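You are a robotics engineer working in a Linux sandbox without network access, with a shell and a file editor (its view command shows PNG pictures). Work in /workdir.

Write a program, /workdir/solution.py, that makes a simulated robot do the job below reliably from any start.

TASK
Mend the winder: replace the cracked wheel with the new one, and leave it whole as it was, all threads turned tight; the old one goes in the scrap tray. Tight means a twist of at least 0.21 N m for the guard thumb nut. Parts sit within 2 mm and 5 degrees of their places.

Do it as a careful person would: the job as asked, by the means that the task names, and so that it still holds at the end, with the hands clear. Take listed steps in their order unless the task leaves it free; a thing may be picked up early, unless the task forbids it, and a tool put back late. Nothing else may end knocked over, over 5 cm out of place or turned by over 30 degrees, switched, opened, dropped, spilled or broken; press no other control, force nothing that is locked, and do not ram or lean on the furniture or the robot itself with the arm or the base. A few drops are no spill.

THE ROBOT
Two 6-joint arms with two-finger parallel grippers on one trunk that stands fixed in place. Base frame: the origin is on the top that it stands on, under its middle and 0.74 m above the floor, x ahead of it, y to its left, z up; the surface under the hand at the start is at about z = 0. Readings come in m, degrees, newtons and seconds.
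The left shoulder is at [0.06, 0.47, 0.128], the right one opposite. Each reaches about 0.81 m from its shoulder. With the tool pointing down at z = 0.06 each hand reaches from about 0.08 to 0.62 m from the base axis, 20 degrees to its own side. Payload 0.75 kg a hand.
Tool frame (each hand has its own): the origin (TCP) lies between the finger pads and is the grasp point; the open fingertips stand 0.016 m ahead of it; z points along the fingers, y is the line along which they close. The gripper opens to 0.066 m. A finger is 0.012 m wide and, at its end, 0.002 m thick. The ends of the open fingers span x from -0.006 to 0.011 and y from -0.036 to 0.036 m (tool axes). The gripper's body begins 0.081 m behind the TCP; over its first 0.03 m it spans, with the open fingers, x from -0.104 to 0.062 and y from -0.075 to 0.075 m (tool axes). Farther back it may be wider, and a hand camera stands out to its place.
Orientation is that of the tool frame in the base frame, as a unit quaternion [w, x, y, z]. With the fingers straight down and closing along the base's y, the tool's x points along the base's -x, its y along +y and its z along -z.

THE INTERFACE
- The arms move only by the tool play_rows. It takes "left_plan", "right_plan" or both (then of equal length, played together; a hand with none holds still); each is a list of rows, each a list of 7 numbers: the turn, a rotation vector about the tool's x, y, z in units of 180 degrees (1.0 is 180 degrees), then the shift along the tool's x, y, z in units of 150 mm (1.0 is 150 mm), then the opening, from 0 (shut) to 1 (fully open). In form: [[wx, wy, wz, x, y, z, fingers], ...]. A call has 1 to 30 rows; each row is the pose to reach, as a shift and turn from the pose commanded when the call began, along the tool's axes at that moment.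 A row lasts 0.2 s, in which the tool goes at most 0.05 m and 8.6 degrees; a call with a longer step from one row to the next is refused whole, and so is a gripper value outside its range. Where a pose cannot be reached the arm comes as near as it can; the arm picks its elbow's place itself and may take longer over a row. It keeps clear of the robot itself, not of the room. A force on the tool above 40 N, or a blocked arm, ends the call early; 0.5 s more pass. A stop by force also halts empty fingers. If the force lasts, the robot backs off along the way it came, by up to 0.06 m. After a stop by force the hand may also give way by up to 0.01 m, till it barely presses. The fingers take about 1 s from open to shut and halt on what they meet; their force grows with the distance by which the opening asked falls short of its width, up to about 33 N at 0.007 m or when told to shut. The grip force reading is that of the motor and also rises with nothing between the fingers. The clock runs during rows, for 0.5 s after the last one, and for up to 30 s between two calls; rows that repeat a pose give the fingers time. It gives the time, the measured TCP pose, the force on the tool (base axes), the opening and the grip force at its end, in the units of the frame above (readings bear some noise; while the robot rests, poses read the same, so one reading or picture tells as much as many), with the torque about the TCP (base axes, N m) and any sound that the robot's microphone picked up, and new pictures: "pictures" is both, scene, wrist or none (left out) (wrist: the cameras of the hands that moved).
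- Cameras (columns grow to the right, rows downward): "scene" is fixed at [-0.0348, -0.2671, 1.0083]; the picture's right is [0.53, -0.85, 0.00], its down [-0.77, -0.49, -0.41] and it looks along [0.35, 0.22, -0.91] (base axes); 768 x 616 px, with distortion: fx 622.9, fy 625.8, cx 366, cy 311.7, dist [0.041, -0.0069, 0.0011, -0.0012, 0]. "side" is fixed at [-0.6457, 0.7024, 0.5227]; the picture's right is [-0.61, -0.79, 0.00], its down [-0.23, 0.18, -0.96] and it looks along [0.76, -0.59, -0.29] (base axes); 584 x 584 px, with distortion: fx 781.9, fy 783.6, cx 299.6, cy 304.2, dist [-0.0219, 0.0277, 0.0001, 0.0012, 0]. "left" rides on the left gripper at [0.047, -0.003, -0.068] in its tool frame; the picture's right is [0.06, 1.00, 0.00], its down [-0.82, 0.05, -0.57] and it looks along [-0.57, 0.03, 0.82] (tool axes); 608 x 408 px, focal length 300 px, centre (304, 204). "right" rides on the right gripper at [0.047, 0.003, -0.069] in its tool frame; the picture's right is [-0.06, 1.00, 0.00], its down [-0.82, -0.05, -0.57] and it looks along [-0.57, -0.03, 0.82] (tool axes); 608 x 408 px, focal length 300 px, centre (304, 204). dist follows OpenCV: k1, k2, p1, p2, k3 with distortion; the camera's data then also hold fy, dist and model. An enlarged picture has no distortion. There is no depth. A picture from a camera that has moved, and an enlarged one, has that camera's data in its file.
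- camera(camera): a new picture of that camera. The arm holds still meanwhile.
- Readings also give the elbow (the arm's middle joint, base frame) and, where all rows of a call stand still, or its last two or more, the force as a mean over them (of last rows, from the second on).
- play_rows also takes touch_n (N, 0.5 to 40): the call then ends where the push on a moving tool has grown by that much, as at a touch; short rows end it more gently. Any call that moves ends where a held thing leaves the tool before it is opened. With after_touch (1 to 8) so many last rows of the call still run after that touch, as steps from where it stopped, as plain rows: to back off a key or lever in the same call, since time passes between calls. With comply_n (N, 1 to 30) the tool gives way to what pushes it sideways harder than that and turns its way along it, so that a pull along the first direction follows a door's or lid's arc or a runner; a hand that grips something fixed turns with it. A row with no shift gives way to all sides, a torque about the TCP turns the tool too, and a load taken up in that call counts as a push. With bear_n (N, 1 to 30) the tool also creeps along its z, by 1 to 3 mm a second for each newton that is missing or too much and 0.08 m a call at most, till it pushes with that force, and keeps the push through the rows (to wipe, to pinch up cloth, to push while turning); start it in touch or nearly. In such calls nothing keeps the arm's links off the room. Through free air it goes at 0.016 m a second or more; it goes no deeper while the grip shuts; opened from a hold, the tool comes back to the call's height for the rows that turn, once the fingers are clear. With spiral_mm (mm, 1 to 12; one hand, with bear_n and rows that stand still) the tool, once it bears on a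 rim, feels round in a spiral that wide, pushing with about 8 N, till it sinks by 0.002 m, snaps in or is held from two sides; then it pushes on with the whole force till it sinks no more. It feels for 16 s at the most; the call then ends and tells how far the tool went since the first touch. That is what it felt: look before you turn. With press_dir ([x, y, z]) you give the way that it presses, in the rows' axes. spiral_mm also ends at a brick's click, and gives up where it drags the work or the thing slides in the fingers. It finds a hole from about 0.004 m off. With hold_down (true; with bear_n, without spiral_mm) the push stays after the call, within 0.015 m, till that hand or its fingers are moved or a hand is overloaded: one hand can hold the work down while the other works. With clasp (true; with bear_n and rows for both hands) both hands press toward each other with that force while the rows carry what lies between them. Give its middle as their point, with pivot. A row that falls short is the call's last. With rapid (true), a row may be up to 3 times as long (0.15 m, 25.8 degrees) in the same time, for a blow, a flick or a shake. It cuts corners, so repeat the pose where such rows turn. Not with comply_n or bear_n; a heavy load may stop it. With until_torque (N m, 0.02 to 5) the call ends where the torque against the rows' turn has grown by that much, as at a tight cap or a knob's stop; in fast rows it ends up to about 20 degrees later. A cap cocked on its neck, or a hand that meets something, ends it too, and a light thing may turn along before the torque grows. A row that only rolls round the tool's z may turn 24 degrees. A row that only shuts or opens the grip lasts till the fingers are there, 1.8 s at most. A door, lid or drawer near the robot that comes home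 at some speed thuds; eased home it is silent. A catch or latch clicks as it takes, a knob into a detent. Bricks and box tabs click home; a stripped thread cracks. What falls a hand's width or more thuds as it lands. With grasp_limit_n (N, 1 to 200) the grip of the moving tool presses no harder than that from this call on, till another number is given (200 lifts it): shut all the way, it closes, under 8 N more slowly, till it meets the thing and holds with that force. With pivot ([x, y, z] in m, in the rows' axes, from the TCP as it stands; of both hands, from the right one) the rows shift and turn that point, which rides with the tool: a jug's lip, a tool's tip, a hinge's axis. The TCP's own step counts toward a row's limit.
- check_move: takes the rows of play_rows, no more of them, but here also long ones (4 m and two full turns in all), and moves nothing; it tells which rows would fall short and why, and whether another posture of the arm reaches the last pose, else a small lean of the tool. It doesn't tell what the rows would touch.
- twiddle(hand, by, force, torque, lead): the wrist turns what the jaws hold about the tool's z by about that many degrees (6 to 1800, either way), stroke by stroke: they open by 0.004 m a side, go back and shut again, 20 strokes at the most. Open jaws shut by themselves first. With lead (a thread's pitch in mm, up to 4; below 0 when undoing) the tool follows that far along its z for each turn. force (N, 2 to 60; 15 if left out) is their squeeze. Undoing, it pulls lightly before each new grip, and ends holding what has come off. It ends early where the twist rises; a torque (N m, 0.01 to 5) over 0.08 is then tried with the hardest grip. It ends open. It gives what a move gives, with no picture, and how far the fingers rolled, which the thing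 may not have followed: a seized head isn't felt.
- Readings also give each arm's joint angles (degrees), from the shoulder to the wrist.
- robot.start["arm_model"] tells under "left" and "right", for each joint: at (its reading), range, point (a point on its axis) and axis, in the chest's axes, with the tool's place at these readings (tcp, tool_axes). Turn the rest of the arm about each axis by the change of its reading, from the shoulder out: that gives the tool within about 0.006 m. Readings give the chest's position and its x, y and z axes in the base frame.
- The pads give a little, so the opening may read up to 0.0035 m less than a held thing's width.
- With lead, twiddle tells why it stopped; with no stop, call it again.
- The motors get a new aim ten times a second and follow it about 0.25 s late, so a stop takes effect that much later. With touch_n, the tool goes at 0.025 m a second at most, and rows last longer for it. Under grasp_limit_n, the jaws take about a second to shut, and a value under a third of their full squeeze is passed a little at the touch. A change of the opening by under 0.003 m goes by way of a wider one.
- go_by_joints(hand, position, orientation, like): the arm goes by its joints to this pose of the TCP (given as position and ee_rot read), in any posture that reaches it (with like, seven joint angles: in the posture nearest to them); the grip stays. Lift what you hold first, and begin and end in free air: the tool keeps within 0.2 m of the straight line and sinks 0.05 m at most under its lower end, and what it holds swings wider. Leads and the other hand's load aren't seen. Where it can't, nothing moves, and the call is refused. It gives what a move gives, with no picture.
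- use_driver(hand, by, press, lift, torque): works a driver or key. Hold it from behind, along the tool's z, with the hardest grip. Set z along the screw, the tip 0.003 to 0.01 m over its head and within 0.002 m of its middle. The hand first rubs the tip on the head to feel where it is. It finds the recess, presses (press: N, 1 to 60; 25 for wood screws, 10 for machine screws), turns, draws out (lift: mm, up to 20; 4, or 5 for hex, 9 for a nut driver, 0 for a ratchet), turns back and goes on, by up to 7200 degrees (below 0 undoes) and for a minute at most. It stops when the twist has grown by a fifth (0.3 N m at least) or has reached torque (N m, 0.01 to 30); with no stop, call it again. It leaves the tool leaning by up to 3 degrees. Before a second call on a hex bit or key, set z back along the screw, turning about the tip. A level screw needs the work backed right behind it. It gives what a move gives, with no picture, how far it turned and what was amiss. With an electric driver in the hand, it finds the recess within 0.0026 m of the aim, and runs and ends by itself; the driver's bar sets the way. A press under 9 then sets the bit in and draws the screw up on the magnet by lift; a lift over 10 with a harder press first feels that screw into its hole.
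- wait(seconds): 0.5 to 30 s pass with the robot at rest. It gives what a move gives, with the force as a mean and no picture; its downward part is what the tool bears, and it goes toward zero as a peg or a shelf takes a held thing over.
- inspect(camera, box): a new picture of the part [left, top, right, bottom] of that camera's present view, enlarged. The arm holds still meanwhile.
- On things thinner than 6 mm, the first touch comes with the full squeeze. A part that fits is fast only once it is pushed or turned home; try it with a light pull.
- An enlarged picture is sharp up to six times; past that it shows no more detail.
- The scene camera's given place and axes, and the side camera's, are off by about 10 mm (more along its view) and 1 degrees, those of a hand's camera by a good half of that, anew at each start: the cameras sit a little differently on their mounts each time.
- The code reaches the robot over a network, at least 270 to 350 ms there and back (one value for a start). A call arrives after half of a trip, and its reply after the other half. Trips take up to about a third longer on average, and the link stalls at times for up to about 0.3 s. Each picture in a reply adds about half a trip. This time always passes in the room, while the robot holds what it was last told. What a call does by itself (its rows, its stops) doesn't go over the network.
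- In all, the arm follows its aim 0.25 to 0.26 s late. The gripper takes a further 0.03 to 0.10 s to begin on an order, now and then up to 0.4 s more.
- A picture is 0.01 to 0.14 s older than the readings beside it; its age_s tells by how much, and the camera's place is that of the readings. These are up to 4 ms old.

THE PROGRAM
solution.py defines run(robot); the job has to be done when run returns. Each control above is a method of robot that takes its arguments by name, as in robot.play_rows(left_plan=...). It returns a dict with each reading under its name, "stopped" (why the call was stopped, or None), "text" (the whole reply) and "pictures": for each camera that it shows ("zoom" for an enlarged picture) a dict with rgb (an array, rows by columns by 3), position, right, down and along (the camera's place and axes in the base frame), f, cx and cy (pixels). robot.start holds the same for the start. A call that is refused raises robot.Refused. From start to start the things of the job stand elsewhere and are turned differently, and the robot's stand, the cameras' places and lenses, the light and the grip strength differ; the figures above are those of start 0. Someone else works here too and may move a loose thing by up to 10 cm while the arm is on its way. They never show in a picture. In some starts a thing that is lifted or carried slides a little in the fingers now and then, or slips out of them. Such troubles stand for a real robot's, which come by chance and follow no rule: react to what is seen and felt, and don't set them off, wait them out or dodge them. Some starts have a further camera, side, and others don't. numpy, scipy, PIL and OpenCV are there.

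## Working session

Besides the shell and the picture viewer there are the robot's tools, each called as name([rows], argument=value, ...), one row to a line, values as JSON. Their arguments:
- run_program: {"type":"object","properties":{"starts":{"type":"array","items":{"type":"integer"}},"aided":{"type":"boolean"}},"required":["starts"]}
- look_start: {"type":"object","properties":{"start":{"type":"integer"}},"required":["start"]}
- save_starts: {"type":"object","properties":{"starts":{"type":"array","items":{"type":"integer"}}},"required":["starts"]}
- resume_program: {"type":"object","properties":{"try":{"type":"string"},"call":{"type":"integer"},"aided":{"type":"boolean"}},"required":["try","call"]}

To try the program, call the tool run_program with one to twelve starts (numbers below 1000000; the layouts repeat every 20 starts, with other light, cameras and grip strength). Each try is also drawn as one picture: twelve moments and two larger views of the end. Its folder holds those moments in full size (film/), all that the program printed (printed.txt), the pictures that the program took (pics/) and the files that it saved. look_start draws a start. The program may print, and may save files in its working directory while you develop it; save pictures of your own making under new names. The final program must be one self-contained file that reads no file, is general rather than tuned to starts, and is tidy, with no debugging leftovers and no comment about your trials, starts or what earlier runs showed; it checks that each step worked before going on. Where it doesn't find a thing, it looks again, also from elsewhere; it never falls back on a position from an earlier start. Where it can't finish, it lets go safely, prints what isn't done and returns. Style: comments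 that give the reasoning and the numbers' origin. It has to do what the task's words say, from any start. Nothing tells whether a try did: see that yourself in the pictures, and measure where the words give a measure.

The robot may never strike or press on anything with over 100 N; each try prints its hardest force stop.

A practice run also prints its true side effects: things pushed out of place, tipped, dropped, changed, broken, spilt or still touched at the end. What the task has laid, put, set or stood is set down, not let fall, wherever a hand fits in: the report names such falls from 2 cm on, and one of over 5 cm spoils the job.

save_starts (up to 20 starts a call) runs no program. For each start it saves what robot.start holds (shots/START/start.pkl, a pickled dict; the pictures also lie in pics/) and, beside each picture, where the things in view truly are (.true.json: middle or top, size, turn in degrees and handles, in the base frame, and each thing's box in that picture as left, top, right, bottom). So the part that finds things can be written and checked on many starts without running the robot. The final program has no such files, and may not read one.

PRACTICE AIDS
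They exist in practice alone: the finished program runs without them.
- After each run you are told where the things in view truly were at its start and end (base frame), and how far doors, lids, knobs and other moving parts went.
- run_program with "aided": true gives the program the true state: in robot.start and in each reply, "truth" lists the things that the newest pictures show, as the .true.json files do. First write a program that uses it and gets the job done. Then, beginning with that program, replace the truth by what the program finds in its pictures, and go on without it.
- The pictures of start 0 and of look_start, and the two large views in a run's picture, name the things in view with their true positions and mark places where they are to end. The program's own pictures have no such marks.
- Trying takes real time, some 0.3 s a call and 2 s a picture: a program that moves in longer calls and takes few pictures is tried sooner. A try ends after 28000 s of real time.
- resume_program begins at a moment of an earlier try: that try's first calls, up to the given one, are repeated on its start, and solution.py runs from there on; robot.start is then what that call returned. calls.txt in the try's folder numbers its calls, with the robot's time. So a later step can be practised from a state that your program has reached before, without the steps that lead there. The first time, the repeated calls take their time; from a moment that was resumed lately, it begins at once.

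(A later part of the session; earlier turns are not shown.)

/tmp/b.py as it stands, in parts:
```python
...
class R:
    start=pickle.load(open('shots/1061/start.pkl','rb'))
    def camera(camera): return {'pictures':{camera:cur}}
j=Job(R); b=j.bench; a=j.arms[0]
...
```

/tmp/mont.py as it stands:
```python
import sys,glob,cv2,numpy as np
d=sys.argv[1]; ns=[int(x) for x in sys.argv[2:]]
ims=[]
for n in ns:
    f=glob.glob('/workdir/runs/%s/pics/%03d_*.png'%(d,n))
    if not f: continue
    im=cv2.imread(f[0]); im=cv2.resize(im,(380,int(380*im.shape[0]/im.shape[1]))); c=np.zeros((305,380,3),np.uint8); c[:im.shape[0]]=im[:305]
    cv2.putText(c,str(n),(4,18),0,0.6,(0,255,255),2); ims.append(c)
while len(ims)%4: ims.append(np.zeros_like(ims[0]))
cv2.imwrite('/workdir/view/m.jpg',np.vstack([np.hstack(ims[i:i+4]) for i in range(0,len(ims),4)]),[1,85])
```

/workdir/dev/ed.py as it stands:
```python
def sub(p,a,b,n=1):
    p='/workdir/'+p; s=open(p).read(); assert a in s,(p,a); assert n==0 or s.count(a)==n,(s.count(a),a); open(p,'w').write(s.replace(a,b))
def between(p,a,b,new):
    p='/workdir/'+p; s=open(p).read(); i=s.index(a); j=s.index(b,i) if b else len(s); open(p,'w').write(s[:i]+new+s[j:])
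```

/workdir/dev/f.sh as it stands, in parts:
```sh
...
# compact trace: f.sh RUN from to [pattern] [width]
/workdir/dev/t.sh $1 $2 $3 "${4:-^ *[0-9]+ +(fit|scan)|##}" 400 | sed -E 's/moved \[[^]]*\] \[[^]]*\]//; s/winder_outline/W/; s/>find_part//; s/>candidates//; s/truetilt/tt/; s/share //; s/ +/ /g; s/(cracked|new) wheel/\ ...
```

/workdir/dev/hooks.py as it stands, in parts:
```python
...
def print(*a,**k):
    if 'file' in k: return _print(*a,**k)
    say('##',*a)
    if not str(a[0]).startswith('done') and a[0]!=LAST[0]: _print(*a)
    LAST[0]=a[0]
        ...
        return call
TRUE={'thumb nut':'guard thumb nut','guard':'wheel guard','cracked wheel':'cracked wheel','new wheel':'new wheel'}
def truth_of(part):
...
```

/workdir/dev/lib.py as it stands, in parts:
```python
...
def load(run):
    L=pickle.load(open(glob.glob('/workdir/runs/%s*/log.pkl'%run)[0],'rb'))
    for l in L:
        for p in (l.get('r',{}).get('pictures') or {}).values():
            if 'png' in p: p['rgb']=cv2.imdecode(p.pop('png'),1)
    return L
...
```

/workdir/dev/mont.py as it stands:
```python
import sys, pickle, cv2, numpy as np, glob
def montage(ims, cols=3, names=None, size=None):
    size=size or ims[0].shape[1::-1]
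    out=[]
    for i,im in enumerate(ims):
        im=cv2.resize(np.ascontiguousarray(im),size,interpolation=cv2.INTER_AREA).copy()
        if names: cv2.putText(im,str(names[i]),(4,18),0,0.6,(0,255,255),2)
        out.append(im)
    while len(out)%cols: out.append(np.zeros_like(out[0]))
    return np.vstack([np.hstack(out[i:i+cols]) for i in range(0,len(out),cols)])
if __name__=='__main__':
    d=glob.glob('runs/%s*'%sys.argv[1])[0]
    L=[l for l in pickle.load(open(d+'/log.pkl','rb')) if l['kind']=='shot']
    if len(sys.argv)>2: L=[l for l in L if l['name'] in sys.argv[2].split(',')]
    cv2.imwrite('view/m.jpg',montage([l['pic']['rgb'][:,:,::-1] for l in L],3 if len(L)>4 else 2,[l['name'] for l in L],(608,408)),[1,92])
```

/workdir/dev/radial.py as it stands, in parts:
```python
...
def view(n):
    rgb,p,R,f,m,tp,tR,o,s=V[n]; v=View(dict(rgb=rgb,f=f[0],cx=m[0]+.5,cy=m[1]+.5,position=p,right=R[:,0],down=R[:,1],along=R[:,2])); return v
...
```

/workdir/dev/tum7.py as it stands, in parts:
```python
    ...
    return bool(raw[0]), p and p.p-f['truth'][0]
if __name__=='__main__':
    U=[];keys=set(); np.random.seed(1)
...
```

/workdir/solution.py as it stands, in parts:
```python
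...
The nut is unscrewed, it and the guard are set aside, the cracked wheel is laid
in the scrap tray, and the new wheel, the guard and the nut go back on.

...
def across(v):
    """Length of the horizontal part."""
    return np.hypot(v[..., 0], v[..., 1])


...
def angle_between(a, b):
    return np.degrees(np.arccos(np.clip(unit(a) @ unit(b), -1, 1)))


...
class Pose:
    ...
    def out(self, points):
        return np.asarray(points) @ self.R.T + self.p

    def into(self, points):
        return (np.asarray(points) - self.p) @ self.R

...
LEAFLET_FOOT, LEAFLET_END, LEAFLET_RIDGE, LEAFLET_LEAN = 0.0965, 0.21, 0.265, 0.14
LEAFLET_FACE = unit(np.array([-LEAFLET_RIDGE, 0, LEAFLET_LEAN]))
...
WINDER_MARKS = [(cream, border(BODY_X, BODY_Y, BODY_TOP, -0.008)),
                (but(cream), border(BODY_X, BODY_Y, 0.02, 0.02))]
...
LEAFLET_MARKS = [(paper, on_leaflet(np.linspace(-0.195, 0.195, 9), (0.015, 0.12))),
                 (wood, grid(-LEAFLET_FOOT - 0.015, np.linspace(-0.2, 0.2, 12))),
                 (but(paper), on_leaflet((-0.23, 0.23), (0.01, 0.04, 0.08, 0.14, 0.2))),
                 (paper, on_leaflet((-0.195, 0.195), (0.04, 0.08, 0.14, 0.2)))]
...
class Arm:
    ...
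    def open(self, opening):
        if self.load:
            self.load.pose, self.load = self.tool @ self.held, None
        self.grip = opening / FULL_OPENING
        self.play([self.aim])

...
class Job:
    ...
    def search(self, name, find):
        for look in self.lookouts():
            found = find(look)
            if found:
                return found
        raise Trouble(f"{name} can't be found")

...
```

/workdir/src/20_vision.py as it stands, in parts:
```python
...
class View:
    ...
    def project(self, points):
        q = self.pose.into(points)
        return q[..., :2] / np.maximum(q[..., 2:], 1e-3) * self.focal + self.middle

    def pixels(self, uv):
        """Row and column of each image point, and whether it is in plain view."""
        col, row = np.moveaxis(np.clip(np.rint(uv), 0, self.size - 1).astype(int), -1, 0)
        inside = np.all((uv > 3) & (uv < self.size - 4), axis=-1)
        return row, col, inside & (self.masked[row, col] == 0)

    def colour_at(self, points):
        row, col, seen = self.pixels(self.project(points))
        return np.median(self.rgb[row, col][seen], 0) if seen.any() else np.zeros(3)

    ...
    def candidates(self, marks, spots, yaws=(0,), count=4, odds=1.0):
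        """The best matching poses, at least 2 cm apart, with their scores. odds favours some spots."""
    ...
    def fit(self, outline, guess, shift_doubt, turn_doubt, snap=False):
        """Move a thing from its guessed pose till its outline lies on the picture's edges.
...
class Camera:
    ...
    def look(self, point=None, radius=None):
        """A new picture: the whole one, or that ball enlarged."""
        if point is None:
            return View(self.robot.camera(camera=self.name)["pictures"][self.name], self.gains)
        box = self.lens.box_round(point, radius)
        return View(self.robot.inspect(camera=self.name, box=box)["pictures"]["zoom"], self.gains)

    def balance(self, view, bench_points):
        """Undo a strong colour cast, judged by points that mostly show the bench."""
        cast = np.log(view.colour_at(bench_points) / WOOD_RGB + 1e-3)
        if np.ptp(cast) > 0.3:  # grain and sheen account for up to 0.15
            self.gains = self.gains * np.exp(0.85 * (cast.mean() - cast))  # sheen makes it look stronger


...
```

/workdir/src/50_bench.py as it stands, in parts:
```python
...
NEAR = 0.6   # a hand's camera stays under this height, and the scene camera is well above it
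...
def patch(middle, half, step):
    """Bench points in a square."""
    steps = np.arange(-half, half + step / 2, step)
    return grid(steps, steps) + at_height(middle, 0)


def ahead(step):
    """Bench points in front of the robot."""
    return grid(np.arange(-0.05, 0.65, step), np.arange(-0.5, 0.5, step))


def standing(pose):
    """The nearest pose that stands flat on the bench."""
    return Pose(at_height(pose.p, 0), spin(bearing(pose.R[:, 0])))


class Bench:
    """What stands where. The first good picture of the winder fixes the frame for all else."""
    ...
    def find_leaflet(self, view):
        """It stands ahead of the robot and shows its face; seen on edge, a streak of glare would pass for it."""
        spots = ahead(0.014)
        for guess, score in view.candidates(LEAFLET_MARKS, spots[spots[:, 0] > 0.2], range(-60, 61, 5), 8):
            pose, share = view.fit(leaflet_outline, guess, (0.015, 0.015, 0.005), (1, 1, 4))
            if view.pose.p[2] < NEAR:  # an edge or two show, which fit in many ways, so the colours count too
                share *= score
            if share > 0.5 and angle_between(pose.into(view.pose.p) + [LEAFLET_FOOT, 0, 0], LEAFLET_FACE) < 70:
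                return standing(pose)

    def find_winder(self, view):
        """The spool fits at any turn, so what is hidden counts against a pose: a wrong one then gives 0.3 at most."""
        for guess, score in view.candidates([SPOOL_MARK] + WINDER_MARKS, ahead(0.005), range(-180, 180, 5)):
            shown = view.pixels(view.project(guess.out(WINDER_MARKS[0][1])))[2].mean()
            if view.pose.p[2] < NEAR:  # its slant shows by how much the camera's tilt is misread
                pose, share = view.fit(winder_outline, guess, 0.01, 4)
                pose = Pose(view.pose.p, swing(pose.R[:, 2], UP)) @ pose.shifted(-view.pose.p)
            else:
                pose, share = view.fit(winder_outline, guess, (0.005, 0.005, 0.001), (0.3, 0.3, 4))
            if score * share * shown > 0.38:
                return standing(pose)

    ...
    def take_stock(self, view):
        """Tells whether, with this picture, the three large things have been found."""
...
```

```bash
cd /workdir && cp -r src /tmp/src_e105 && cat > /tmp/e106.py <<'EOF'
import sys; sys.path.insert(0,'/workdir/dev')
from ed import *
between('src/50_bench.py','''        """It stands ahead of the robot and shows''','''    def find_winder''','''        """It stands ahead of the robot and faces it. An edge or two fit in many ways, so the colours count too."""
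        spots = ahead(0.014)
        for guess, score in view.candidates(LEAFLET_MARKS, spots[spots[:, 0] > 0.2], range(-60, 61, 5), 8):
            pose, share = view.fit(leaflet_outline, guess, (0.015, 0.015, 0.005), (1, 1, 4))
            slant = angle_between(pose.into(view.pose.p) + [LEAFLET_FOOT, 0, 0], LEAFLET_FACE)
            if view.pose.p[2] < NEAR:  # seen on edge, a streak of glare would pass for it
                fits = score * share > 0.5 and slant < 70
            else:  # most of it must be in view: a wrong pose then gives under 0.3, the right one about twice that
                fits = score * share * view.shows(pose.out(LEAFLET_MARKS[0][1])) > 0.33 and slant < 82
            if fits:
                return standing(pose)

''')
sub('src/50_bench.py','shown = view.pixels(view.project(guess.out(WINDER_MARKS[0][1])))[2].mean()','shown = view.shows(guess.out(WINDER_MARKS[0][1]))')
sub('src/20_vision.py','''    def colour_at(self''','''    def shows(self, points):
        """The share of these points that is in plain view."""
        return self.pixels(self.project(points))[2].mean()

    def colour_at(self''')
EOF
python3 /tmp/e106.py && dev/build.sh && awk 'length>120' solution.py; python3 keep/unused.py; python3 /tmp/b.py | head -16
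cat > /tmp/stock.py <<'EOF'
import sys,glob,cv2,json,pickle,os,re; sys.path.insert(0,'.')
from solution import *
from multiprocessing import Pool
cv2.setNumThreads(1)
T={}
for f in glob.glob('shots/*/pics/*.true.json'):
    j=json.load(open(f))
    for t in (j if isinstance(j,list) else j.get('things',j)):
        if 'centre' in t: T[int(f.split('/')[1])%20,t['name']]=t
def pic(f): return {**json.load(open(f[:-4]+'.json')),'rgb':cv2.imread(f)[:,:,::-1].copy()}
def one(f):
    cur=pic(f); s=int(re.search(r'start(\d+)',f)[1])
    class R:
        start={'pictures':{'scene':cur}}
        def camera(camera): return R.start
    b=Bench(R,[]); b.camera.balance(b.camera.look(),patch((0.25,0),0.25,0.01)); b.take_stock(b.camera.look())
    off=(b.winder.p-T[s%20,'wheel guard']['centre']) if b.winder else np.zeros(3)
    return s,[None if p is None else round(1000*across(p.p-off*(n!='wheel guard')-T[s%20,n]['centre'])) for p,n in ((b.winder,'wheel guard'),(b.leaflet,'leaflet'),(b.tray,'scrap tray'))]
if __name__=='__main__':
    by={}
    for d in sorted(glob.glob('runs/*_start*')):
        fs=sorted(glob.glob(d+'/pics/00[3-9]_scene.png'))
        if len(fs)>=2: by[re.search(r'start(\d+)',d)[1]]=fs[1]
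    with Pool(2) as p: res=p.map(one,list(by.values()))
    print(len(res),[(s,e) for s,e in res if None in e or e[0]>45 or max(e[1:])>15])
EOF
time timeout 400 python3 /tmp/stock.py
```

```text
[]
leaflet_outline 482 {'eye'}
recognise 566 {'view', 'pose'}
outline 581 {'eye'}
True [ 0.283 -0.02   0.   ] [ 0.461 -0.074  0.   ]
245 gains 1.0 fingers [-0.442 -2.811 -6.502] 0.8833333333333333
  best scan 0.9128613929690251 [14. -1.  0.]
   [14. -1.  0.] score 0.91 share 0.64 [16.85  -0.079 -0.448] [ 0.5   -1.101 -1.364] after 0.88
   [ 14. -31.   0.] score 0.65 share 0.18 [ 15.411 -33.581   0.129] [ 0.739  0.142 -1.338] after 0.58
   [14. 26.  0.] score 0.61 share 0.39 [ 29.802   8.669 -19.965] [ 1.412 -0.128 -1.062] after 0.72
   [35.  2.  0.] score 0.56 share 0.63 [16.881 -0.076 -0.466] [ 0.508 -1.122 -1.361] after 0.88
249 gains 1.0 fingers [-0.488 -2.794 -6.313] 0.725
  best scan 0.8112560147824494 [14.  2.  0.]
   [14.  2.  0.] score 0.81 share 0.71 [15.773 -0.444 -1.072] [ 0.505 -1.258 -1.553] after 0.76
   [ 11. -49.   0.] score 0.71 share 0.28 [ 12.326 -36.906   2.152] [ 0.807 -0.078 -1.311] after 0.64
   [ 11. -19.   0.] score 0.62 share 0.36 [ 21.991  -8.409 -10.669] [ 1.303 -1.44  -1.016] after 0.73
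   [11. 23.  0.] score 0.62 share 0.19 [15.681  7.674 -2.295] [-9.552  3.205 -8.473] after 0.72
255 gains 1.0 fingers [-0.467 -2.812 -6.434] 0.875
  best scan 0.7871268240458656 [11.  2.  0.]
   [11.  2.  0.] score 0.79 share 0.66 [17.369  0.09  -0.957] [ 0.698 -1.492 -1.286] after 0.77
multiprocessing.pool.RemoteTraceback: 
"""
Traceback (most recent call last):
  File "/tmp/stock.py", line 18, in one
    return s,[None if p is None else round(1000*across(p.p-off*(n!='wheel guard')-T[s%20,n]['centre'])) for p,n in ((b.winder,'wheel guard'),(b.leaflet,'leaflet'),(b.tray,'scrap tray'))]
                                                                                  ~^^^^^^^^
KeyError: (15, 'scrap tray')
"""

The above exception was the direct cause of the following exception:

Traceback (most recent call last):
  File "/tmp/stock.py", line 24, in <module>
    with Pool(2) as p: res=p.map(one,list(by.values()))
                           ~~~~~^^^^^^^^^^^^^^^^^^^^^^^
KeyError: (15, 'scrap tray')

real	0m47.123s
user	1m26.061s
sys	0m3.962s
```

```bash
cd /workdir && sed -i "s/^def pic(f)/for k in range(20): T[k,'scrap tray']={'centre':np.add(T[k,'wheel guard']['centre'],(-0.02,-0.24,0))}\ndef pic(f)/" /tmp/stock.py && timeout 400 python3 /tmp/stock.py; cp solution.py keep/final_f.py
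```

```text
113 [(1035, [None, 11, 15]), (2024, [19, 3, None]), (2096, [18, 1, None]), (2098, [22, 3, None]), (2148, [39, 5, None]), (2158, [12, 7, None]), (336, [10, 5, None]), (1068, [None, None, 38]), (1079, [14, 13, 21])]
```

run_program(starts=[1061,1084,1085,1086,1087,1088,1089,1090,1091,1092,1093,1094], aided=false)

```text
start 1061: the program ran to its end; ended at 799 s after 533 calls; force stops 0; side effects: none; picture: runs/056_start1061/film.png
truly, at the start (base frame, m): new wheel middle [0.414, 0.244, 0.007], turned 178.0 degrees; wheel guard middle [0.295, -0.02, 0.059], turned -90.0 degrees; guard thumb nut middle [0.295, -0.02, 0.079], turned -90.0 degrees; scrap tray top [0.275, -0.26, 0.004], turned -90.0 degrees; leaflet middle [0.473, -0.075, 0.133], turned -84.0 degrees; scrap tray middle [0.275, -0.26, 0.013], turned -90.0 degrees
truly, at the end (base frame, m): new wheel middle [0.295, -0.02, 0.058], turned 110.0 degrees; wheel guard middle [0.296, -0.02, 0.059], turned 168.0 degrees; guard thumb nut middle [0.295, -0.02, 0.079], turned 96.0 degrees; cracked wheel middle [0.275, -0.26, 0.011], turned -61.0 degrees; scrap tray top [0.275, -0.26, 0.004], turned -90.0 degrees; flask cup middle [0.615, -0.56, 0.232], turned -90.0 degrees; scrap tray middle [0.275, -0.26, 0.013], turned -90.0 degrees; vacuum flask middle [0.615, -0.56, 0.127], turned -90.0 degrees
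done: see what stands where
the thumb nut slipped out of the fingers; trying again
done: unscrew the thumb nut
done: take off the guard
done: put the cracked wheel in the tray
done: fit the new wheel
done: fit the guard
the thumb nut slipped out of the fingers; trying again
the nut bears 0.35 N m
done: screw the nut on tight
done: look it all over

start 1084: the program ran to its end; ended at 634 s after 432 calls; force stops 0; side effects: none; picture: runs/056_start1084/film.png
truly, at the start (base frame, m): new wheel middle [0.169, 0.259, 0.007], turned -157.0 degrees; wheel guard middle [0.145, -0.02, 0.059], turned -90.0 degrees; guard thumb nut middle [0.145, -0.02, 0.079], turned -90.0 degrees; scrap tray top [0.125, -0.26, 0.004], turned -90.0 degrees; leaflet middle [0.369, 0.083, 0.133], turned -78.0 degrees; scrap tray middle [0.125, -0.26, 0.013], turned -90.0 degrees; flask cup middle [0.465, -0.56, 0.232], turned -90.0 degrees
truly, at the end (base frame, m): new wheel middle [0.145, -0.02, 0.058], turned 125.0 degrees; wheel guard middle [0.145, -0.019, 0.059], turned 129.0 degrees; guard thumb nut middle [0.145, -0.02, 0.079], turned 129.0 degrees; cracked wheel middle [0.124, -0.259, 0.011], turned -60.0 degrees; scrap tray top [0.125, -0.26, 0.004], turned -90.0 degrees; flask cup middle [0.465, -0.56, 0.232], turned -90.0 degrees; vacuum flask middle [0.465, -0.56, 0.127], turned -90.0 degrees; calculator middle [0.415, 0.52, 0.01], turned -100.0 degrees; scrap tray middle [0.125, -0.26, 0.013], turned -90.0 degrees; leaflet middle [0.369, 0.083, 0.133], turned -78.0 degrees
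done: see what stands where
done: unscrew the thumb nut
done: take off the guard
done: put the cracked wheel in the tray
done: fit the new wheel
done: fit the guard
the nut bears 0.49 N m
done: screw the nut on tight
done: look it all over

start 1085: the program ran to its end; ended at 740 s after 493 calls; force stops 0; side effects: none; picture: runs/056_start1085/film.png
truly, at the start (base frame, m): new wheel middle [0.158, 0.1, 0.007], turned 173.0 degrees; wheel guard middle [0.295, 0.03, 0.059], turned -90.0 degrees; guard thumb nut middle [0.295, 0.03, 0.079], turned -90.0 degrees; scrap tray top [0.275, -0.21, 0.004], turned -90.0 degrees; scrap tray middle [0.275, -0.21, 0.013], turned -90.0 degrees; leaflet middle [0.513, -0.011, 0.133], turned -76.0 degrees
truly, at the end (base frame, m): new wheel middle [0.295, 0.03, 0.058], turned -138.0 degrees; wheel guard middle [0.295, 0.03, 0.059], turned -90.0 degrees; guard thumb nut middle [0.295, 0.03, 0.079], turned 129.0 degrees; cracked wheel middle [0.279, -0.209, 0.011], turned 149.0 degrees; scrap tray top [0.275, -0.21, 0.004], turned -90.0 degrees; flask cup middle [0.615, -0.51, 0.232], turned -90.0 degrees; scrap tray middle [0.275, -0.21, 0.013], turned -90.0 degrees; vacuum flask middle [0.615, -0.51, 0.127], turned -90.0 degrees
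done: see what stands where
done: unscrew the thumb nut
done: take off the guard
the cracked wheel slipped out of the fingers; trying again
done: put the cracked wheel in the tray
done: fit the new wheel
done: fit the guard
the nut bears 0.44 N m
done: screw the nut on tight
done: look it all over

start 1086: the program ran to its end; ended at 618 s after 415 calls; force stops 0; side effects: none; picture: runs/056_start1086/film.png
truly, at the start (base frame, m): new wheel middle [0.317, -0.029, 0.007], turned -109.0 degrees; wheel guard middle [0.195, 0.03, 0.059], turned -90.0 degrees; guard thumb nut middle [0.195, 0.03, 0.079], turned -90.0 degrees; scrap tray top [0.175, -0.21, 0.004], turned -90.0 degrees; leaflet middle [0.475, 0.009, 0.133], turned -89.0 degrees; scrap tray middle [0.175, -0.21, 0.013], turned -90.0 degrees; flask cup middle [0.515, -0.51, 0.232], turned -90.0 degrees; vacuum flask middle [0.515, -0.51, 0.127], turned -90.0 degrees
truly, at the end (base frame, m): new wheel middle [0.195, 0.03, 0.058], turned -89.0 degrees; wheel guard middle [0.195, 0.03, 0.059], turned -62.0 degrees; guard thumb nut middle [0.195, 0.03, 0.079], turned 88.0 degrees; cracked wheel middle [0.172, -0.209, 0.011], turned -63.0 degrees; scrap tray top [0.175, -0.21, 0.004], turned -90.0 degrees; flask cup middle [0.515, -0.51, 0.232], turned -90.0 degrees; vacuum flask middle [0.515, -0.51, 0.127], turned -90.0 degrees; calculator middle [0.465, 0.57, 0.01], turned -100.0 degrees; scrap tray middle [0.175, -0.21, 0.013], turned -90.0 degrees
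done: see what stands where
done: unscrew the thumb nut
done: take off the guard
done: put the cracked wheel in the tray
done: fit the new wheel
done: fit the guard
the nut bears 0.38 N m
done: screw the nut on tight
done: look it all over

start 1087: the program ran to its end; ended at 677 s after 465 calls; force stops 0; side effects: none; picture: runs/056_start1087/film.png
truly, at the start (base frame, m): new wheel middle [0.226, 0.306, 0.007], turned -112.0 degrees; wheel guard middle [0.145, 0.08, 0.059], turned -90.0 degrees; guard thumb nut middle [0.145, 0.08, 0.079], turned -90.0 degrees; scrap tray top [0.125, -0.16, 0.004], turned -90.0 degrees; flask cup middle [0.465, -0.46, 0.232], turned -90.0 degrees; vacuum flask middle [0.465, -0.46, 0.127], turned -90.0 degrees; calculator middle [0.415, 0.62, 0.01], turned -100.0 degrees; leaflet middle [0.372, 0.101, 0.133], turned -90.0 degrees
truly, at the end (base frame, m): new wheel middle [0.145, 0.08, 0.058], turned 18.0 degrees; wheel guard middle [0.145, 0.08, 0.059], turned -80.0 degrees; guard thumb nut middle [0.145, 0.08, 0.079], turned 75.0 degrees; cracked wheel middle [0.127, -0.163, 0.011], turned -64.0 degrees; scrap tray top [0.125, -0.16, 0.004], turned -90.0 degrees; flask cup middle [0.465, -0.46, 0.232], turned -90.0 degrees; vacuum flask middle [0.465, -0.46, 0.127], turned -90.0 degrees; calculator middle [0.415, 0.62, 0.01], turned -100.0 degrees; leaflet middle [0.372, 0.101, 0.133], turned -90.0 degrees
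done: see what stands where
done: unscrew the thumb nut
done: take off the guard
done: put the cracked wheel in the tray
done: fit the new wheel
done: fit the guard
the nut bears 0.52 N m
done: screw the nut on tight
done: look it all over

start 1088: the program ran to its end; ended at 641 s after 435 calls; force stops 0; side effects: none; picture: runs/056_start1088/film.png
truly, at the start (base frame, m): new wheel middle [0.171, 0.244, 0.007], turned 51.0 degrees; wheel guard middle [0.145, 0.03, 0.059], turned -90.0 degrees; guard thumb nut middle [0.145, 0.03, 0.079], turned -90.0 degrees; scrap tray top [0.125, -0.21, 0.004], turned -90.0 degrees; leaflet middle [0.374, -0.009, 0.133], turned -83.0 degrees; scrap tray middle [0.125, -0.21, 0.013], turned -90.0 degrees; flask cup middle [0.465, -0.51, 0.232], turned -90.0 degrees; vacuum flask middle [0.465, -0.51, 0.127], turned -90.0 degrees
truly, at the end (base frame, m): new wheel middle [0.145, 0.03, 0.058], turned 80.0 degrees; wheel guard middle [0.145, 0.029, 0.059], turned -89.0 degrees; guard thumb nut middle [0.145, 0.03, 0.079], turned -83.0 degrees; cracked wheel middle [0.124, -0.21, 0.011], turned -60.0 degrees; scrap tray top [0.125, -0.21, 0.004], turned -90.0 degrees; flask cup middle [0.465, -0.51, 0.232], turned -90.0 degrees; vacuum flask middle [0.465, -0.51, 0.127], turned -90.0 degrees; calculator middle [0.415, 0.57, 0.01], turned -100.0 degrees; scrap tray middle [0.125, -0.21, 0.013], turned -90.0 degrees
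done: see what stands where
done: unscrew the thumb nut
done: take off the guard
done: put the cracked wheel in the tray
done: fit the new wheel
done: fit the guard
the nut bears 0.40 N m
done: screw the nut on tight
done: look it all over

start 1089: the program ran to its end; ended at 752 s after 517 calls; force stops 0; side effects: none; picture: runs/056_start1089/film.png
truly, at the start (base frame, m): new wheel middle [0.32, 0.323, 0.007], turned -133.0 degrees; wheel guard middle [0.245, 0.08, 0.059], turned -90.0 degrees; guard thumb nut middle [0.245, 0.08, 0.079], turned -90.0 degrees; scrap tray top [0.225, -0.16, 0.004], turned -90.0 degrees; leaflet middle [0.473, 0.049, 0.133], turned -101.0 degrees; scrap tray middle [0.225, -0.16, 0.013], turned -90.0 degrees
truly, at the end (base frame, m): new wheel middle [0.245, 0.08, 0.058], turned -124.0 degrees; wheel guard middle [0.245, 0.08, 0.059], turned -110.0 degrees; guard thumb nut middle [0.245, 0.08, 0.079], turned -121.0 degrees; cracked wheel middle [0.219, -0.16, 0.011], turned 124.0 degrees; scrap tray top [0.225, -0.16, 0.004], turned -90.0 degrees; flask cup middle [0.565, -0.46, 0.232], turned -90.0 degrees; vacuum flask middle [0.565, -0.46, 0.127], turned -90.0 degrees; calculator middle [0.515, 0.62, 0.01], turned -100.0 degrees; scrap tray middle [0.225, -0.16, 0.013], turned -90.0 degrees
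done: see what stands where
done: unscrew the thumb nut
done: take off the guard
done: put the cracked wheel in the tray
done: fit the new wheel
done: fit the guard
the nut bears 0.36 N m
done: screw the nut on tight
done: look it all over

start 1090: the program ran to its end; ended at 669 s after 475 calls; force stops 0; side effects: none; picture: runs/056_start1090/film.png
truly, at the start (base frame, m): new wheel middle [0.151, -0.029, 0.007], turned 154.0 degrees; wheel guard middle [0.245, 0.03, 0.059], turned -90.0 degrees; guard thumb nut middle [0.245, 0.03, 0.079], turned -90.0 degrees; scrap tray top [0.225, -0.21, 0.004], turned -90.0 degrees; leaflet middle [0.504, -0.057, 0.133], turned -91.0 degrees; scrap tray middle [0.225, -0.21, 0.013], turned -90.0 degrees; flask cup middle [0.565, -0.51, 0.232], turned -90.0 degrees
truly, at the end (base frame, m): new wheel middle [0.245, 0.03, 0.058], turned 102.0 degrees; wheel guard middle [0.245, 0.03, 0.059], turned -90.0 degrees; guard thumb nut middle [0.245, 0.03, 0.079], turned -142.0 degrees; cracked wheel middle [0.227, -0.21, 0.011], turned -59.0 degrees; scrap tray top [0.225, -0.21, 0.004], turned -90.0 degrees; flask cup middle [0.565, -0.51, 0.232], turned -90.0 degrees; vacuum flask middle [0.565, -0.51, 0.127], turned -90.0 degrees; scrap tray middle [0.225, -0.21, 0.013], turned -90.0 degrees; calculator middle [0.515, 0.57, 0.01], turned -100.0 degrees
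done: see what stands where
done: unscrew the thumb nut
done: take off the guard
done: put the cracked wheel in the tray
done: fit the new wheel
done: fit the guard
the nut bears 0.35 N m
done: screw the nut on tight
done: look it all over

start 1091: the program ran to its end; ended at 592 s after 422 calls; force stops 0; side effects: none; picture: runs/056_start1091/film.png
truly, at the start (base frame, m): new wheel middle [0.234, 0.3, 0.007], turned -132.0 degrees; wheel guard middle [0.245, -0.02, 0.059], turned -90.0 degrees; guard thumb nut middle [0.245, -0.02, 0.079], turned -90.0 degrees; scrap tray top [0.225, -0.26, 0.004], turned -90.0 degrees; leaflet middle [0.512, 0.096, 0.133], turned -95.0 degrees; scrap tray middle [0.225, -0.26, 0.013], turned -90.0 degrees
truly, at the end (base frame, m): new wheel middle [0.245, -0.02, 0.058], turned 173.0 degrees; wheel guard middle [0.245, -0.02, 0.059], turned 108.0 degrees; guard thumb nut middle [0.245, -0.02, 0.079], turned -147.0 degrees; cracked wheel middle [0.225, -0.26, 0.011], turned -61.0 degrees; scrap tray top [0.225, -0.26, 0.004], turned -90.0 degrees; flask cup middle [0.565, -0.56, 0.232], turned -90.0 degrees; scrap tray middle [0.225, -0.26, 0.013], turned -90.0 degrees; vacuum flask middle [0.565, -0.56, 0.127], turned -90.0 degrees; calculator middle [0.515, 0.52, 0.01], turned -100.0 degrees
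done: see what stands where
done: unscrew the thumb nut
done: take off the guard
done: put the cracked wheel in the tray
done: fit the new wheel
done: fit the guard
the nut bears 0.36 N m
done: screw the nut on tight
done: look it all over

start 1092: the program ran to its end; ended at 626 s after 428 calls; force stops 0; side effects: none; picture: runs/056_start1092/film.png
truly, at the start (base frame, m): new wheel middle [0.371, 0.009, 0.007], turned -52.0 degrees; wheel guard middle [0.295, 0.08, 0.059], turned -90.0 degrees; guard thumb nut middle [0.295, 0.08, 0.079], turned -90.0 degrees; scrap tray top [0.275, -0.16, 0.004], turned -90.0 degrees; scrap tray middle [0.275, -0.16, 0.013], turned -90.0 degrees; leaflet middle [0.543, 0.099, 0.133], turned -81.0 degrees; flask cup middle [0.615, -0.46, 0.232], turned -90.0 degrees
truly, at the end (base frame, m): wheel guard middle [0.295, 0.08, 0.059], turned -70.0 degrees; guard thumb nut middle [0.295, 0.08, 0.079], turned -110.0 degrees; cracked wheel middle [0.272, -0.157, 0.011], turned -126.0 degrees; scrap tray top [0.275, -0.16, 0.004], turned -90.0 degrees; flask cup middle [0.615, -0.46, 0.232], turned -90.0 degrees; vacuum flask middle [0.615, -0.46, 0.127], turned -90.0 degrees; scrap tray middle [0.275, -0.16, 0.013], turned -90.0 degrees
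done: see what stands where
done: unscrew the thumb nut
done: take off the guard
done: put the cracked wheel in the tray
done: fit the new wheel
done: fit the guard
the nut bears 0.39 N m
done: screw the nut on tight
done: look it all over

start 1093: the program ran to its end; ended at 581 s after 404 calls; force stops 0; side effects: none; picture: runs/056_start1093/film.png
truly, at the start (base frame, m): new wheel middle [0.182, 0.314, 0.007], turned 111.0 degrees; wheel guard middle [0.195, 0.03, 0.059], turned -90.0 degrees; guard thumb nut middle [0.195, 0.03, 0.079], turned -90.0 degrees; scrap tray top [0.175, -0.21, 0.004], turned -90.0 degrees; leaflet middle [0.404, 0.014, 0.133], turned -79.0 degrees; scrap tray middle [0.175, -0.21, 0.013], turned -90.0 degrees; calculator middle [0.465, 0.57, 0.01], turned -100.0 degrees
truly, at the end (base frame, m): new wheel middle [0.195, 0.03, 0.058], turned 127.0 degrees; wheel guard middle [0.195, 0.029, 0.059], turned -141.0 degrees; guard thumb nut middle [0.195, 0.03, 0.079], turned -163.0 degrees; cracked wheel middle [0.173, -0.21, 0.011], turned -66.0 degrees; scrap tray top [0.175, -0.21, 0.004], turned -90.0 degrees; flask cup middle [0.515, -0.51, 0.232], turned -90.0 degrees; vacuum flask middle [0.515, -0.51, 0.127], turned -90.0 degrees; scrap tray middle [0.175, -0.21, 0.013], turned -90.0 degrees; calculator middle [0.465, 0.57, 0.01], turned -100.0 degrees
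done: see what stands where
done: unscrew the thumb nut
done: take off the guard
done: put the cracked wheel in the tray
done: fit the new wheel
done: fit the guard
the nut bears 0.33 N m
done: screw the nut on tight
done: look it all over

start 1094: the program ran to its end; ended at 661 s after 458 calls; force stops 0; side effects: none; picture: runs/056_start1094/film.png
truly, at the start (base frame, m): new wheel middle [0.125, 0.104, 0.007], turned -17.0 degrees; wheel guard middle [0.245, -0.07, 0.059], turned -90.0 degrees; guard thumb nut middle [0.245, -0.07, 0.079], turned -90.0 degrees; scrap tray top [0.225, -0.31, 0.004], turned -90.0 degrees; leaflet middle [0.484, 0.017, 0.133], turned -86.0 degrees; scrap tray middle [0.225, -0.31, 0.013], turned -90.0 degrees; flask cup middle [0.565, -0.61, 0.232], turned -90.0 degrees
truly, at the end (base frame, m): new wheel middle [0.245, -0.07, 0.058], turned -45.0 degrees; wheel guard middle [0.245, -0.069, 0.059], turned -59.0 degrees; guard thumb nut middle [0.245, -0.07, 0.079], turned 132.0 degrees; cracked wheel middle [0.223, -0.31, 0.011], turned -58.0 degrees; scrap tray top [0.225, -0.31, 0.004], turned -90.0 degrees; flask cup middle [0.565, -0.61, 0.232], turned -90.0 degrees; scrap tray middle [0.225, -0.31, 0.013], turned -90.0 degrees; vacuum flask middle [0.565, -0.61, 0.127], turned -90.0 degrees
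done: see what stands where
done: unscrew the thumb nut
done: take off the guard
done: put the cracked wheel in the tray
done: fit the new wheel
done: fit the guard
the nut bears 0.34 N m
done: screw the nut on tight
done: look it all over
```

run_program(starts=[1095,1096,1097,1098,1099,1100,1101,1102,1103], aided=false)

```text
start 1095: the program ran to its end; ended at 665 s after 452 calls; force stops 0; side effects: none; picture: runs/057_start1095/film.png
truly, at the start (base frame, m): new wheel middle [0.15, 0.278, 0.007], turned -144.0 degrees; wheel guard middle [0.145, 0.08, 0.059], turned -90.0 degrees; guard thumb nut middle [0.145, 0.08, 0.079], turned -90.0 degrees; scrap tray top [0.125, -0.16, 0.004], turned -90.0 degrees; flask cup middle [0.465, -0.46, 0.232], turned -90.0 degrees; vacuum flask middle [0.465, -0.46, 0.127], turned -90.0 degrees; calculator middle [0.415, 0.62, 0.01], turned -100.0 degrees; leaflet middle [0.373, 0.154, 0.133], turned -85.0 degrees
truly, at the end (base frame, m): new wheel middle [0.145, 0.08, 0.058], turned -133.0 degrees; wheel guard middle [0.145, 0.081, 0.059], turned -109.0 degrees; guard thumb nut middle [0.145, 0.08, 0.079], turned 85.0 degrees; cracked wheel middle [0.129, -0.158, 0.011], turned -79.0 degrees; scrap tray top [0.125, -0.16, 0.004], turned -90.0 degrees; flask cup middle [0.465, -0.46, 0.232], turned -90.0 degrees; vacuum flask middle [0.465, -0.46, 0.127], turned -90.0 degrees; leaflet middle [0.373, 0.154, 0.133], turned -85.0 degrees; calculator middle [0.415, 0.62, 0.01], turned -100.0 degrees; scrap tray middle [0.125, -0.16, 0.013], turned -90.0 degrees
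done: see what stands where
done: unscrew the thumb nut
done: take off the guard
done: put the cracked wheel in the tray
done: fit the new wheel
done: fit the guard
the nut bears 0.33 N m
done: screw the nut on tight
done: look it all over

start 1096: the program ran to its end; ended at 621 s after 422 calls; force stops 0; side effects: none; picture: runs/057_start1096/film.png
truly, at the start (base frame, m): new wheel middle [0.072, 0.254, 0.007], turned -90.0 degrees; wheel guard middle [0.145, 0.08, 0.059], turned -90.0 degrees; guard thumb nut middle [0.145, 0.08, 0.079], turned -90.0 degrees; scrap tray top [0.125, -0.16, 0.004], turned -90.0 degrees; flask cup middle [0.465, -0.46, 0.232], turned -90.0 degrees; vacuum flask middle [0.465, -0.46, 0.127], turned -90.0 degrees; leaflet middle [0.376, 0.089, 0.133], turned -89.0 degrees
truly, at the end (base frame, m): new wheel middle [0.145, 0.08, 0.058], turned -26.0 degrees; wheel guard middle [0.145, 0.08, 0.059], turned -160.0 degrees; guard thumb nut middle [0.145, 0.08, 0.079], turned 144.0 degrees; cracked wheel middle [0.124, -0.161, 0.011], turned -56.0 degrees; scrap tray top [0.125, -0.161, 0.004], turned -90.0 degrees; flask cup middle [0.465, -0.46, 0.232], turned -90.0 degrees; vacuum flask middle [0.465, -0.46, 0.127], turned -90.0 degrees; calculator middle [0.415, 0.62, 0.01], turned -100.0 degrees; scrap tray middle [0.125, -0.161, 0.013], turned -90.0 degrees; leaflet middle [0.376, 0.089, 0.133], turned -89.0 degrees
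done: see what stands where
done: unscrew the thumb nut
done: take off the guard
done: put the cracked wheel in the tray
done: fit the new wheel
done: fit the guard
the nut bears 0.34 N m
done: screw the nut on tight
done: look it all over

start 1097: the program ran to its end; ended at 606 s after 400 calls; force stops 0; side effects: none; picture: runs/057_start1097/film.png
truly, at the start (base frame, m): new wheel middle [0.289, 0.222, 0.007], turned -102.0 degrees; wheel guard middle [0.195, -0.02, 0.059], turned -90.0 degrees; guard thumb nut middle [0.195, -0.02, 0.079], turned -90.0 degrees; scrap tray top [0.175, -0.26, 0.004], turned -90.0 degrees; leaflet middle [0.371, -0.069, 0.133], turned -85.0 degrees; scrap tray middle [0.175, -0.26, 0.013], turned -90.0 degrees
truly, at the end (base frame, m): new wheel middle [0.195, -0.02, 0.058], turned -172.0 degrees; wheel guard middle [0.195, -0.02, 0.059], turned 159.0 degrees; guard thumb nut middle [0.195, -0.02, 0.079], turned -95.0 degrees; cracked wheel middle [0.176, -0.259, 0.011], turned -58.0 degrees; scrap tray top [0.175, -0.26, 0.004], turned -90.0 degrees; flask cup middle [0.515, -0.56, 0.232], turned -90.0 degrees; vacuum flask middle [0.515, -0.56, 0.127], turned -90.0 degrees; scrap tray middle [0.175, -0.26, 0.013], turned -90.0 degrees
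done: see what stands where
done: unscrew the thumb nut
done: take off the guard
done: put the cracked wheel in the tray
done: fit the new wheel
done: fit the guard
the nut bears 0.38 N m
done: screw the nut on tight
done: look it all over

start 1098: the program ran to its end; ended at 676 s after 469 calls; force stops 0; side effects: none; picture: runs/057_start1098/film.png
truly, at the start (base frame, m): new wheel middle [0.162, 0.35, 0.007], turned 40.0 degrees; wheel guard middle [0.145, 0.08, 0.059], turned -90.0 degrees; guard thumb nut middle [0.145, 0.08, 0.079], turned -90.0 degrees; scrap tray top [0.125, -0.16, 0.004], turned -90.0 degrees; flask cup middle [0.465, -0.46, 0.232], turned -90.0 degrees; vacuum flask middle [0.465, -0.46, 0.127], turned -90.0 degrees; leaflet middle [0.354, 0.205, 0.133], turned -79.0 degrees; calculator middle [0.415, 0.62, 0.01], turned -100.0 degrees
truly, at the end (base frame, m): new wheel middle [0.145, 0.08, 0.058], turned 52.0 degrees; wheel guard middle [0.145, 0.08, 0.059], turned -109.0 degrees; guard thumb nut middle [0.145, 0.08, 0.079], turned 103.0 degrees; cracked wheel middle [0.121, -0.161, 0.011], turned -57.0 degrees; scrap tray top [0.125, -0.16, 0.004], turned -90.0 degrees; flask cup middle [0.465, -0.46, 0.232], turned -90.0 degrees; vacuum flask middle [0.465, -0.46, 0.127], turned -90.0 degrees; leaflet middle [0.354, 0.205, 0.133], turned -79.0 degrees; calculator middle [0.415, 0.62, 0.01], turned -100.0 degrees
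done: see what stands where
done: unscrew the thumb nut
done: take off the guard
done: put the cracked wheel in the tray
done: fit the new wheel
done: fit the guard
the nut bears 0.37 N m
done: screw the nut on tight
done: look it all over

start 1099: the program ran to its end; ended at 665 s after 449 calls; force stops 0; side effects: none; picture: runs/057_start1099/film.png
truly, at the start (base frame, m): new wheel middle [0.136, 0.145, 0.007], turned -34.0 degrees; wheel guard middle [0.195, -0.02, 0.059], turned -90.0 degrees; guard thumb nut middle [0.195, -0.02, 0.079], turned -90.0 degrees; scrap tray top [0.175, -0.26, 0.004], turned -90.0 degrees; leaflet middle [0.436, 0.078, 0.133], turned -92.0 degrees; scrap tray middle [0.175, -0.26, 0.013], turned -90.0 degrees; flask cup middle [0.515, -0.56, 0.232], turned -90.0 degrees; vacuum flask middle [0.515, -0.56, 0.127], turned -90.0 degrees
truly, at the end (base frame, m): new wheel middle [0.195, -0.02, 0.058], turned 15.0 degrees; wheel guard middle [0.195, -0.02, 0.059], turned 156.0 degrees; guard thumb nut middle [0.195, -0.02, 0.079], turned 119.0 degrees; cracked wheel middle [0.171, -0.259, 0.011], turned -59.0 degrees; scrap tray top [0.175, -0.26, 0.004], turned -90.0 degrees; flask cup middle [0.515, -0.56, 0.232], turned -90.0 degrees; vacuum flask middle [0.515, -0.56, 0.127], turned -90.0 degrees; scrap tray middle [0.175, -0.26, 0.013], turned -90.0 degrees; calculator middle [0.465, 0.52, 0.01], turned -100.0 degrees
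done: see what stands where
done: unscrew the thumb nut
done: take off the guard
done: put the cracked wheel in the tray
done: fit the new wheel
done: fit the guard
the nut bears 0.38 N m
done: screw the nut on tight
done: look it all over

start 1100: the program ran to its end; ended at 704 s after 481 calls; force stops 0; side effects: none; picture: runs/057_start1100/film.png
truly, at the start (base frame, m): new wheel middle [0.298, 0.292, 0.007], turned 17.0 degrees; wheel guard middle [0.295, 0.08, 0.059], turned -90.0 degrees; guard thumb nut middle [0.295, 0.08, 0.079], turned -90.0 degrees; scrap tray top [0.275, -0.16, 0.004], turned -90.0 degrees; scrap tray middle [0.275, -0.16, 0.013], turned -90.0 degrees; leaflet middle [0.547, 0.097, 0.133], turned -87.0 degrees
truly, at the end (base frame, m): new wheel middle [0.295, 0.08, 0.058], turned 23.0 degrees; wheel guard middle [0.295, 0.08, 0.059], turned -90.0 degrees; guard thumb nut middle [0.295, 0.08, 0.079], turned -37.0 degrees; cracked wheel middle [0.274, -0.16, 0.011], turned -101.0 degrees; scrap tray top [0.275, -0.161, 0.004], turned -90.0 degrees; flask cup middle [0.615, -0.46, 0.232], turned -90.0 degrees; vacuum flask middle [0.615, -0.46, 0.127], turned -90.0 degrees; scrap tray middle [0.275, -0.161, 0.013], turned -90.0 degrees; calculator middle [0.565, 0.62, 0.01], turned -100.0 degrees
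done: see what stands where
done: unscrew the thumb nut
done: take off the guard
done: put the cracked wheel in the tray
done: fit the new wheel
done: fit the guard
the nut bears 0.41 N m
done: screw the nut on tight
done: look it all over

start 1101: the program ran to its end; ended at 713 s after 465 calls; force stops 0; side effects: none; picture: runs/057_start1101/film.png
truly, at the start (base frame, m): new wheel middle [0.414, 0.244, 0.007], turned 178.0 degrees; wheel guard middle [0.295, -0.02, 0.059], turned -90.0 degrees; guard thumb nut middle [0.295, -0.02, 0.079], turned -90.0 degrees; scrap tray top [0.275, -0.26, 0.004], turned -90.0 degrees; leaflet middle [0.473, -0.075, 0.133], turned -84.0 degrees; scrap tray middle [0.275, -0.26, 0.013], turned -90.0 degrees
truly, at the end (base frame, m): new wheel middle [0.295, -0.02, 0.058], turned -180.0 degrees; wheel guard middle [0.295, -0.021, 0.059], turned 172.0 degrees; guard thumb nut middle [0.295, -0.02, 0.079], turned 141.0 degrees; cracked wheel middle [0.271, -0.258, 0.011], turned -59.0 degrees; scrap tray top [0.275, -0.26, 0.004], turned -90.0 degrees; flask cup middle [0.615, -0.56, 0.232], turned -90.0 degrees; scrap tray middle [0.275, -0.26, 0.013], turned -90.0 degrees; vacuum flask middle [0.615, -0.56, 0.127], turned -90.0 degrees; calculator middle [0.565, 0.52, 0.01], turned -100.0 degrees
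done: see what stands where
done: unscrew the thumb nut
done: take off the guard
done: put the cracked wheel in the tray
done: fit the new wheel
done: fit the guard
the nut bears 0.36 N m
done: screw the nut on tight
done: look it all over

start 1102: the program ran to its end; ended at 768 s after 497 calls; force stops 0; side effects: none; picture: runs/057_start1102/film.png
truly, at the start (base frame, m): new wheel middle [0.214, 0.273, 0.007], turned 100.0 degrees; wheel guard middle [0.195, 0.08, 0.059], turned -90.0 degrees; guard thumb nut middle [0.195, 0.08, 0.079], turned -90.0 degrees; scrap tray top [0.175, -0.16, 0.004], turned -90.0 degrees; leaflet middle [0.463, 0.128, 0.133], turned -86.0 degrees; scrap tray middle [0.175, -0.16, 0.013], turned -90.0 degrees; calculator middle [0.465, 0.62, 0.01], turned -100.0 degrees
truly, at the end (base frame, m): new wheel middle [0.195, 0.08, 0.058], turned 118.0 degrees; wheel guard middle [0.195, 0.08, 0.059], turned -52.0 degrees; guard thumb nut middle [0.195, 0.08, 0.079], turned -108.0 degrees; cracked wheel middle [0.173, -0.158, 0.011], turned -93.0 degrees; scrap tray top [0.175, -0.16, 0.004], turned -90.0 degrees; flask cup middle [0.515, -0.46, 0.232], turned -90.0 degrees; vacuum flask middle [0.515, -0.46, 0.127], turned -90.0 degrees; calculator middle [0.465, 0.62, 0.01], turned -100.0 degrees; scrap tray middle [0.175, -0.16, 0.013], turned -90.0 degrees; leaflet middle [0.463, 0.128, 0.133], turned -86.0 degrees
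done: see what stands where
done: unscrew the thumb nut
done: take off the guard
done: put the cracked wheel in the tray
done: fit the new wheel
done: fit the guard
the nut bears 0.33 N m
done: screw the nut on tight
done: look it all over

start 1103: the program ran to its end; ended at 705 s after 472 calls; force stops 0; side effects: none; picture: runs/057_start1103/film.png
truly, at the start (base frame, m): new wheel middle [0.318, 0.226, 0.007], turned 122.0 degrees; wheel guard middle [0.245, 0.08, 0.059], turned -90.0 degrees; guard thumb nut middle [0.245, 0.08, 0.079], turned -90.0 degrees; scrap tray top [0.225, -0.16, 0.004], turned -90.0 degrees; scrap tray middle [0.225, -0.16, 0.013], turned -90.0 degrees; leaflet middle [0.499, 0.126, 0.133], turned -81.0 degrees; flask cup middle [0.565, -0.46, 0.232], turned -90.0 degrees
truly, at the end (base frame, m): new wheel middle [0.245, 0.08, 0.058], turned 9.0 degrees; wheel guard middle [0.245, 0.08, 0.059], turned -88.0 degrees; guard thumb nut middle [0.245, 0.08, 0.079], turned 71.0 degrees; cracked wheel middle [0.217, -0.159, 0.011], turned -55.0 degrees; scrap tray top [0.225, -0.16, 0.004], turned -90.0 degrees; flask cup middle [0.565, -0.46, 0.232], turned -90.0 degrees; vacuum flask middle [0.565, -0.46, 0.127], turned -90.0 degrees; scrap tray middle [0.225, -0.16, 0.013], turned -90.0 degrees
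done: see what stands where
done: unscrew the thumb nut
done: take off the guard
done: put the cracked wheel in the tray
done: fit the new wheel
done: fit the guard
the nut bears 0.35 N m
done: screw the nut on tight
done: look it all over
```

```bash
cd /workdir && cat > /tmp/m.py <<'EOF'
import sys,glob,cv2; sys.path.insert(0,'dev')
from mont import montage
fs=sorted(glob.glob('runs/056_start1092/pics/*_zoom.png'))[-32:]
cv2.imwrite('view/m1092.png',montage([cv2.imread(f) for f in fs],8,[f[-12:-9] for f in fs],(228,153)))
EOF
python3 /tmp/m.py; cmp solution.py keep/final_f.py && echo same
```

```text
same
```

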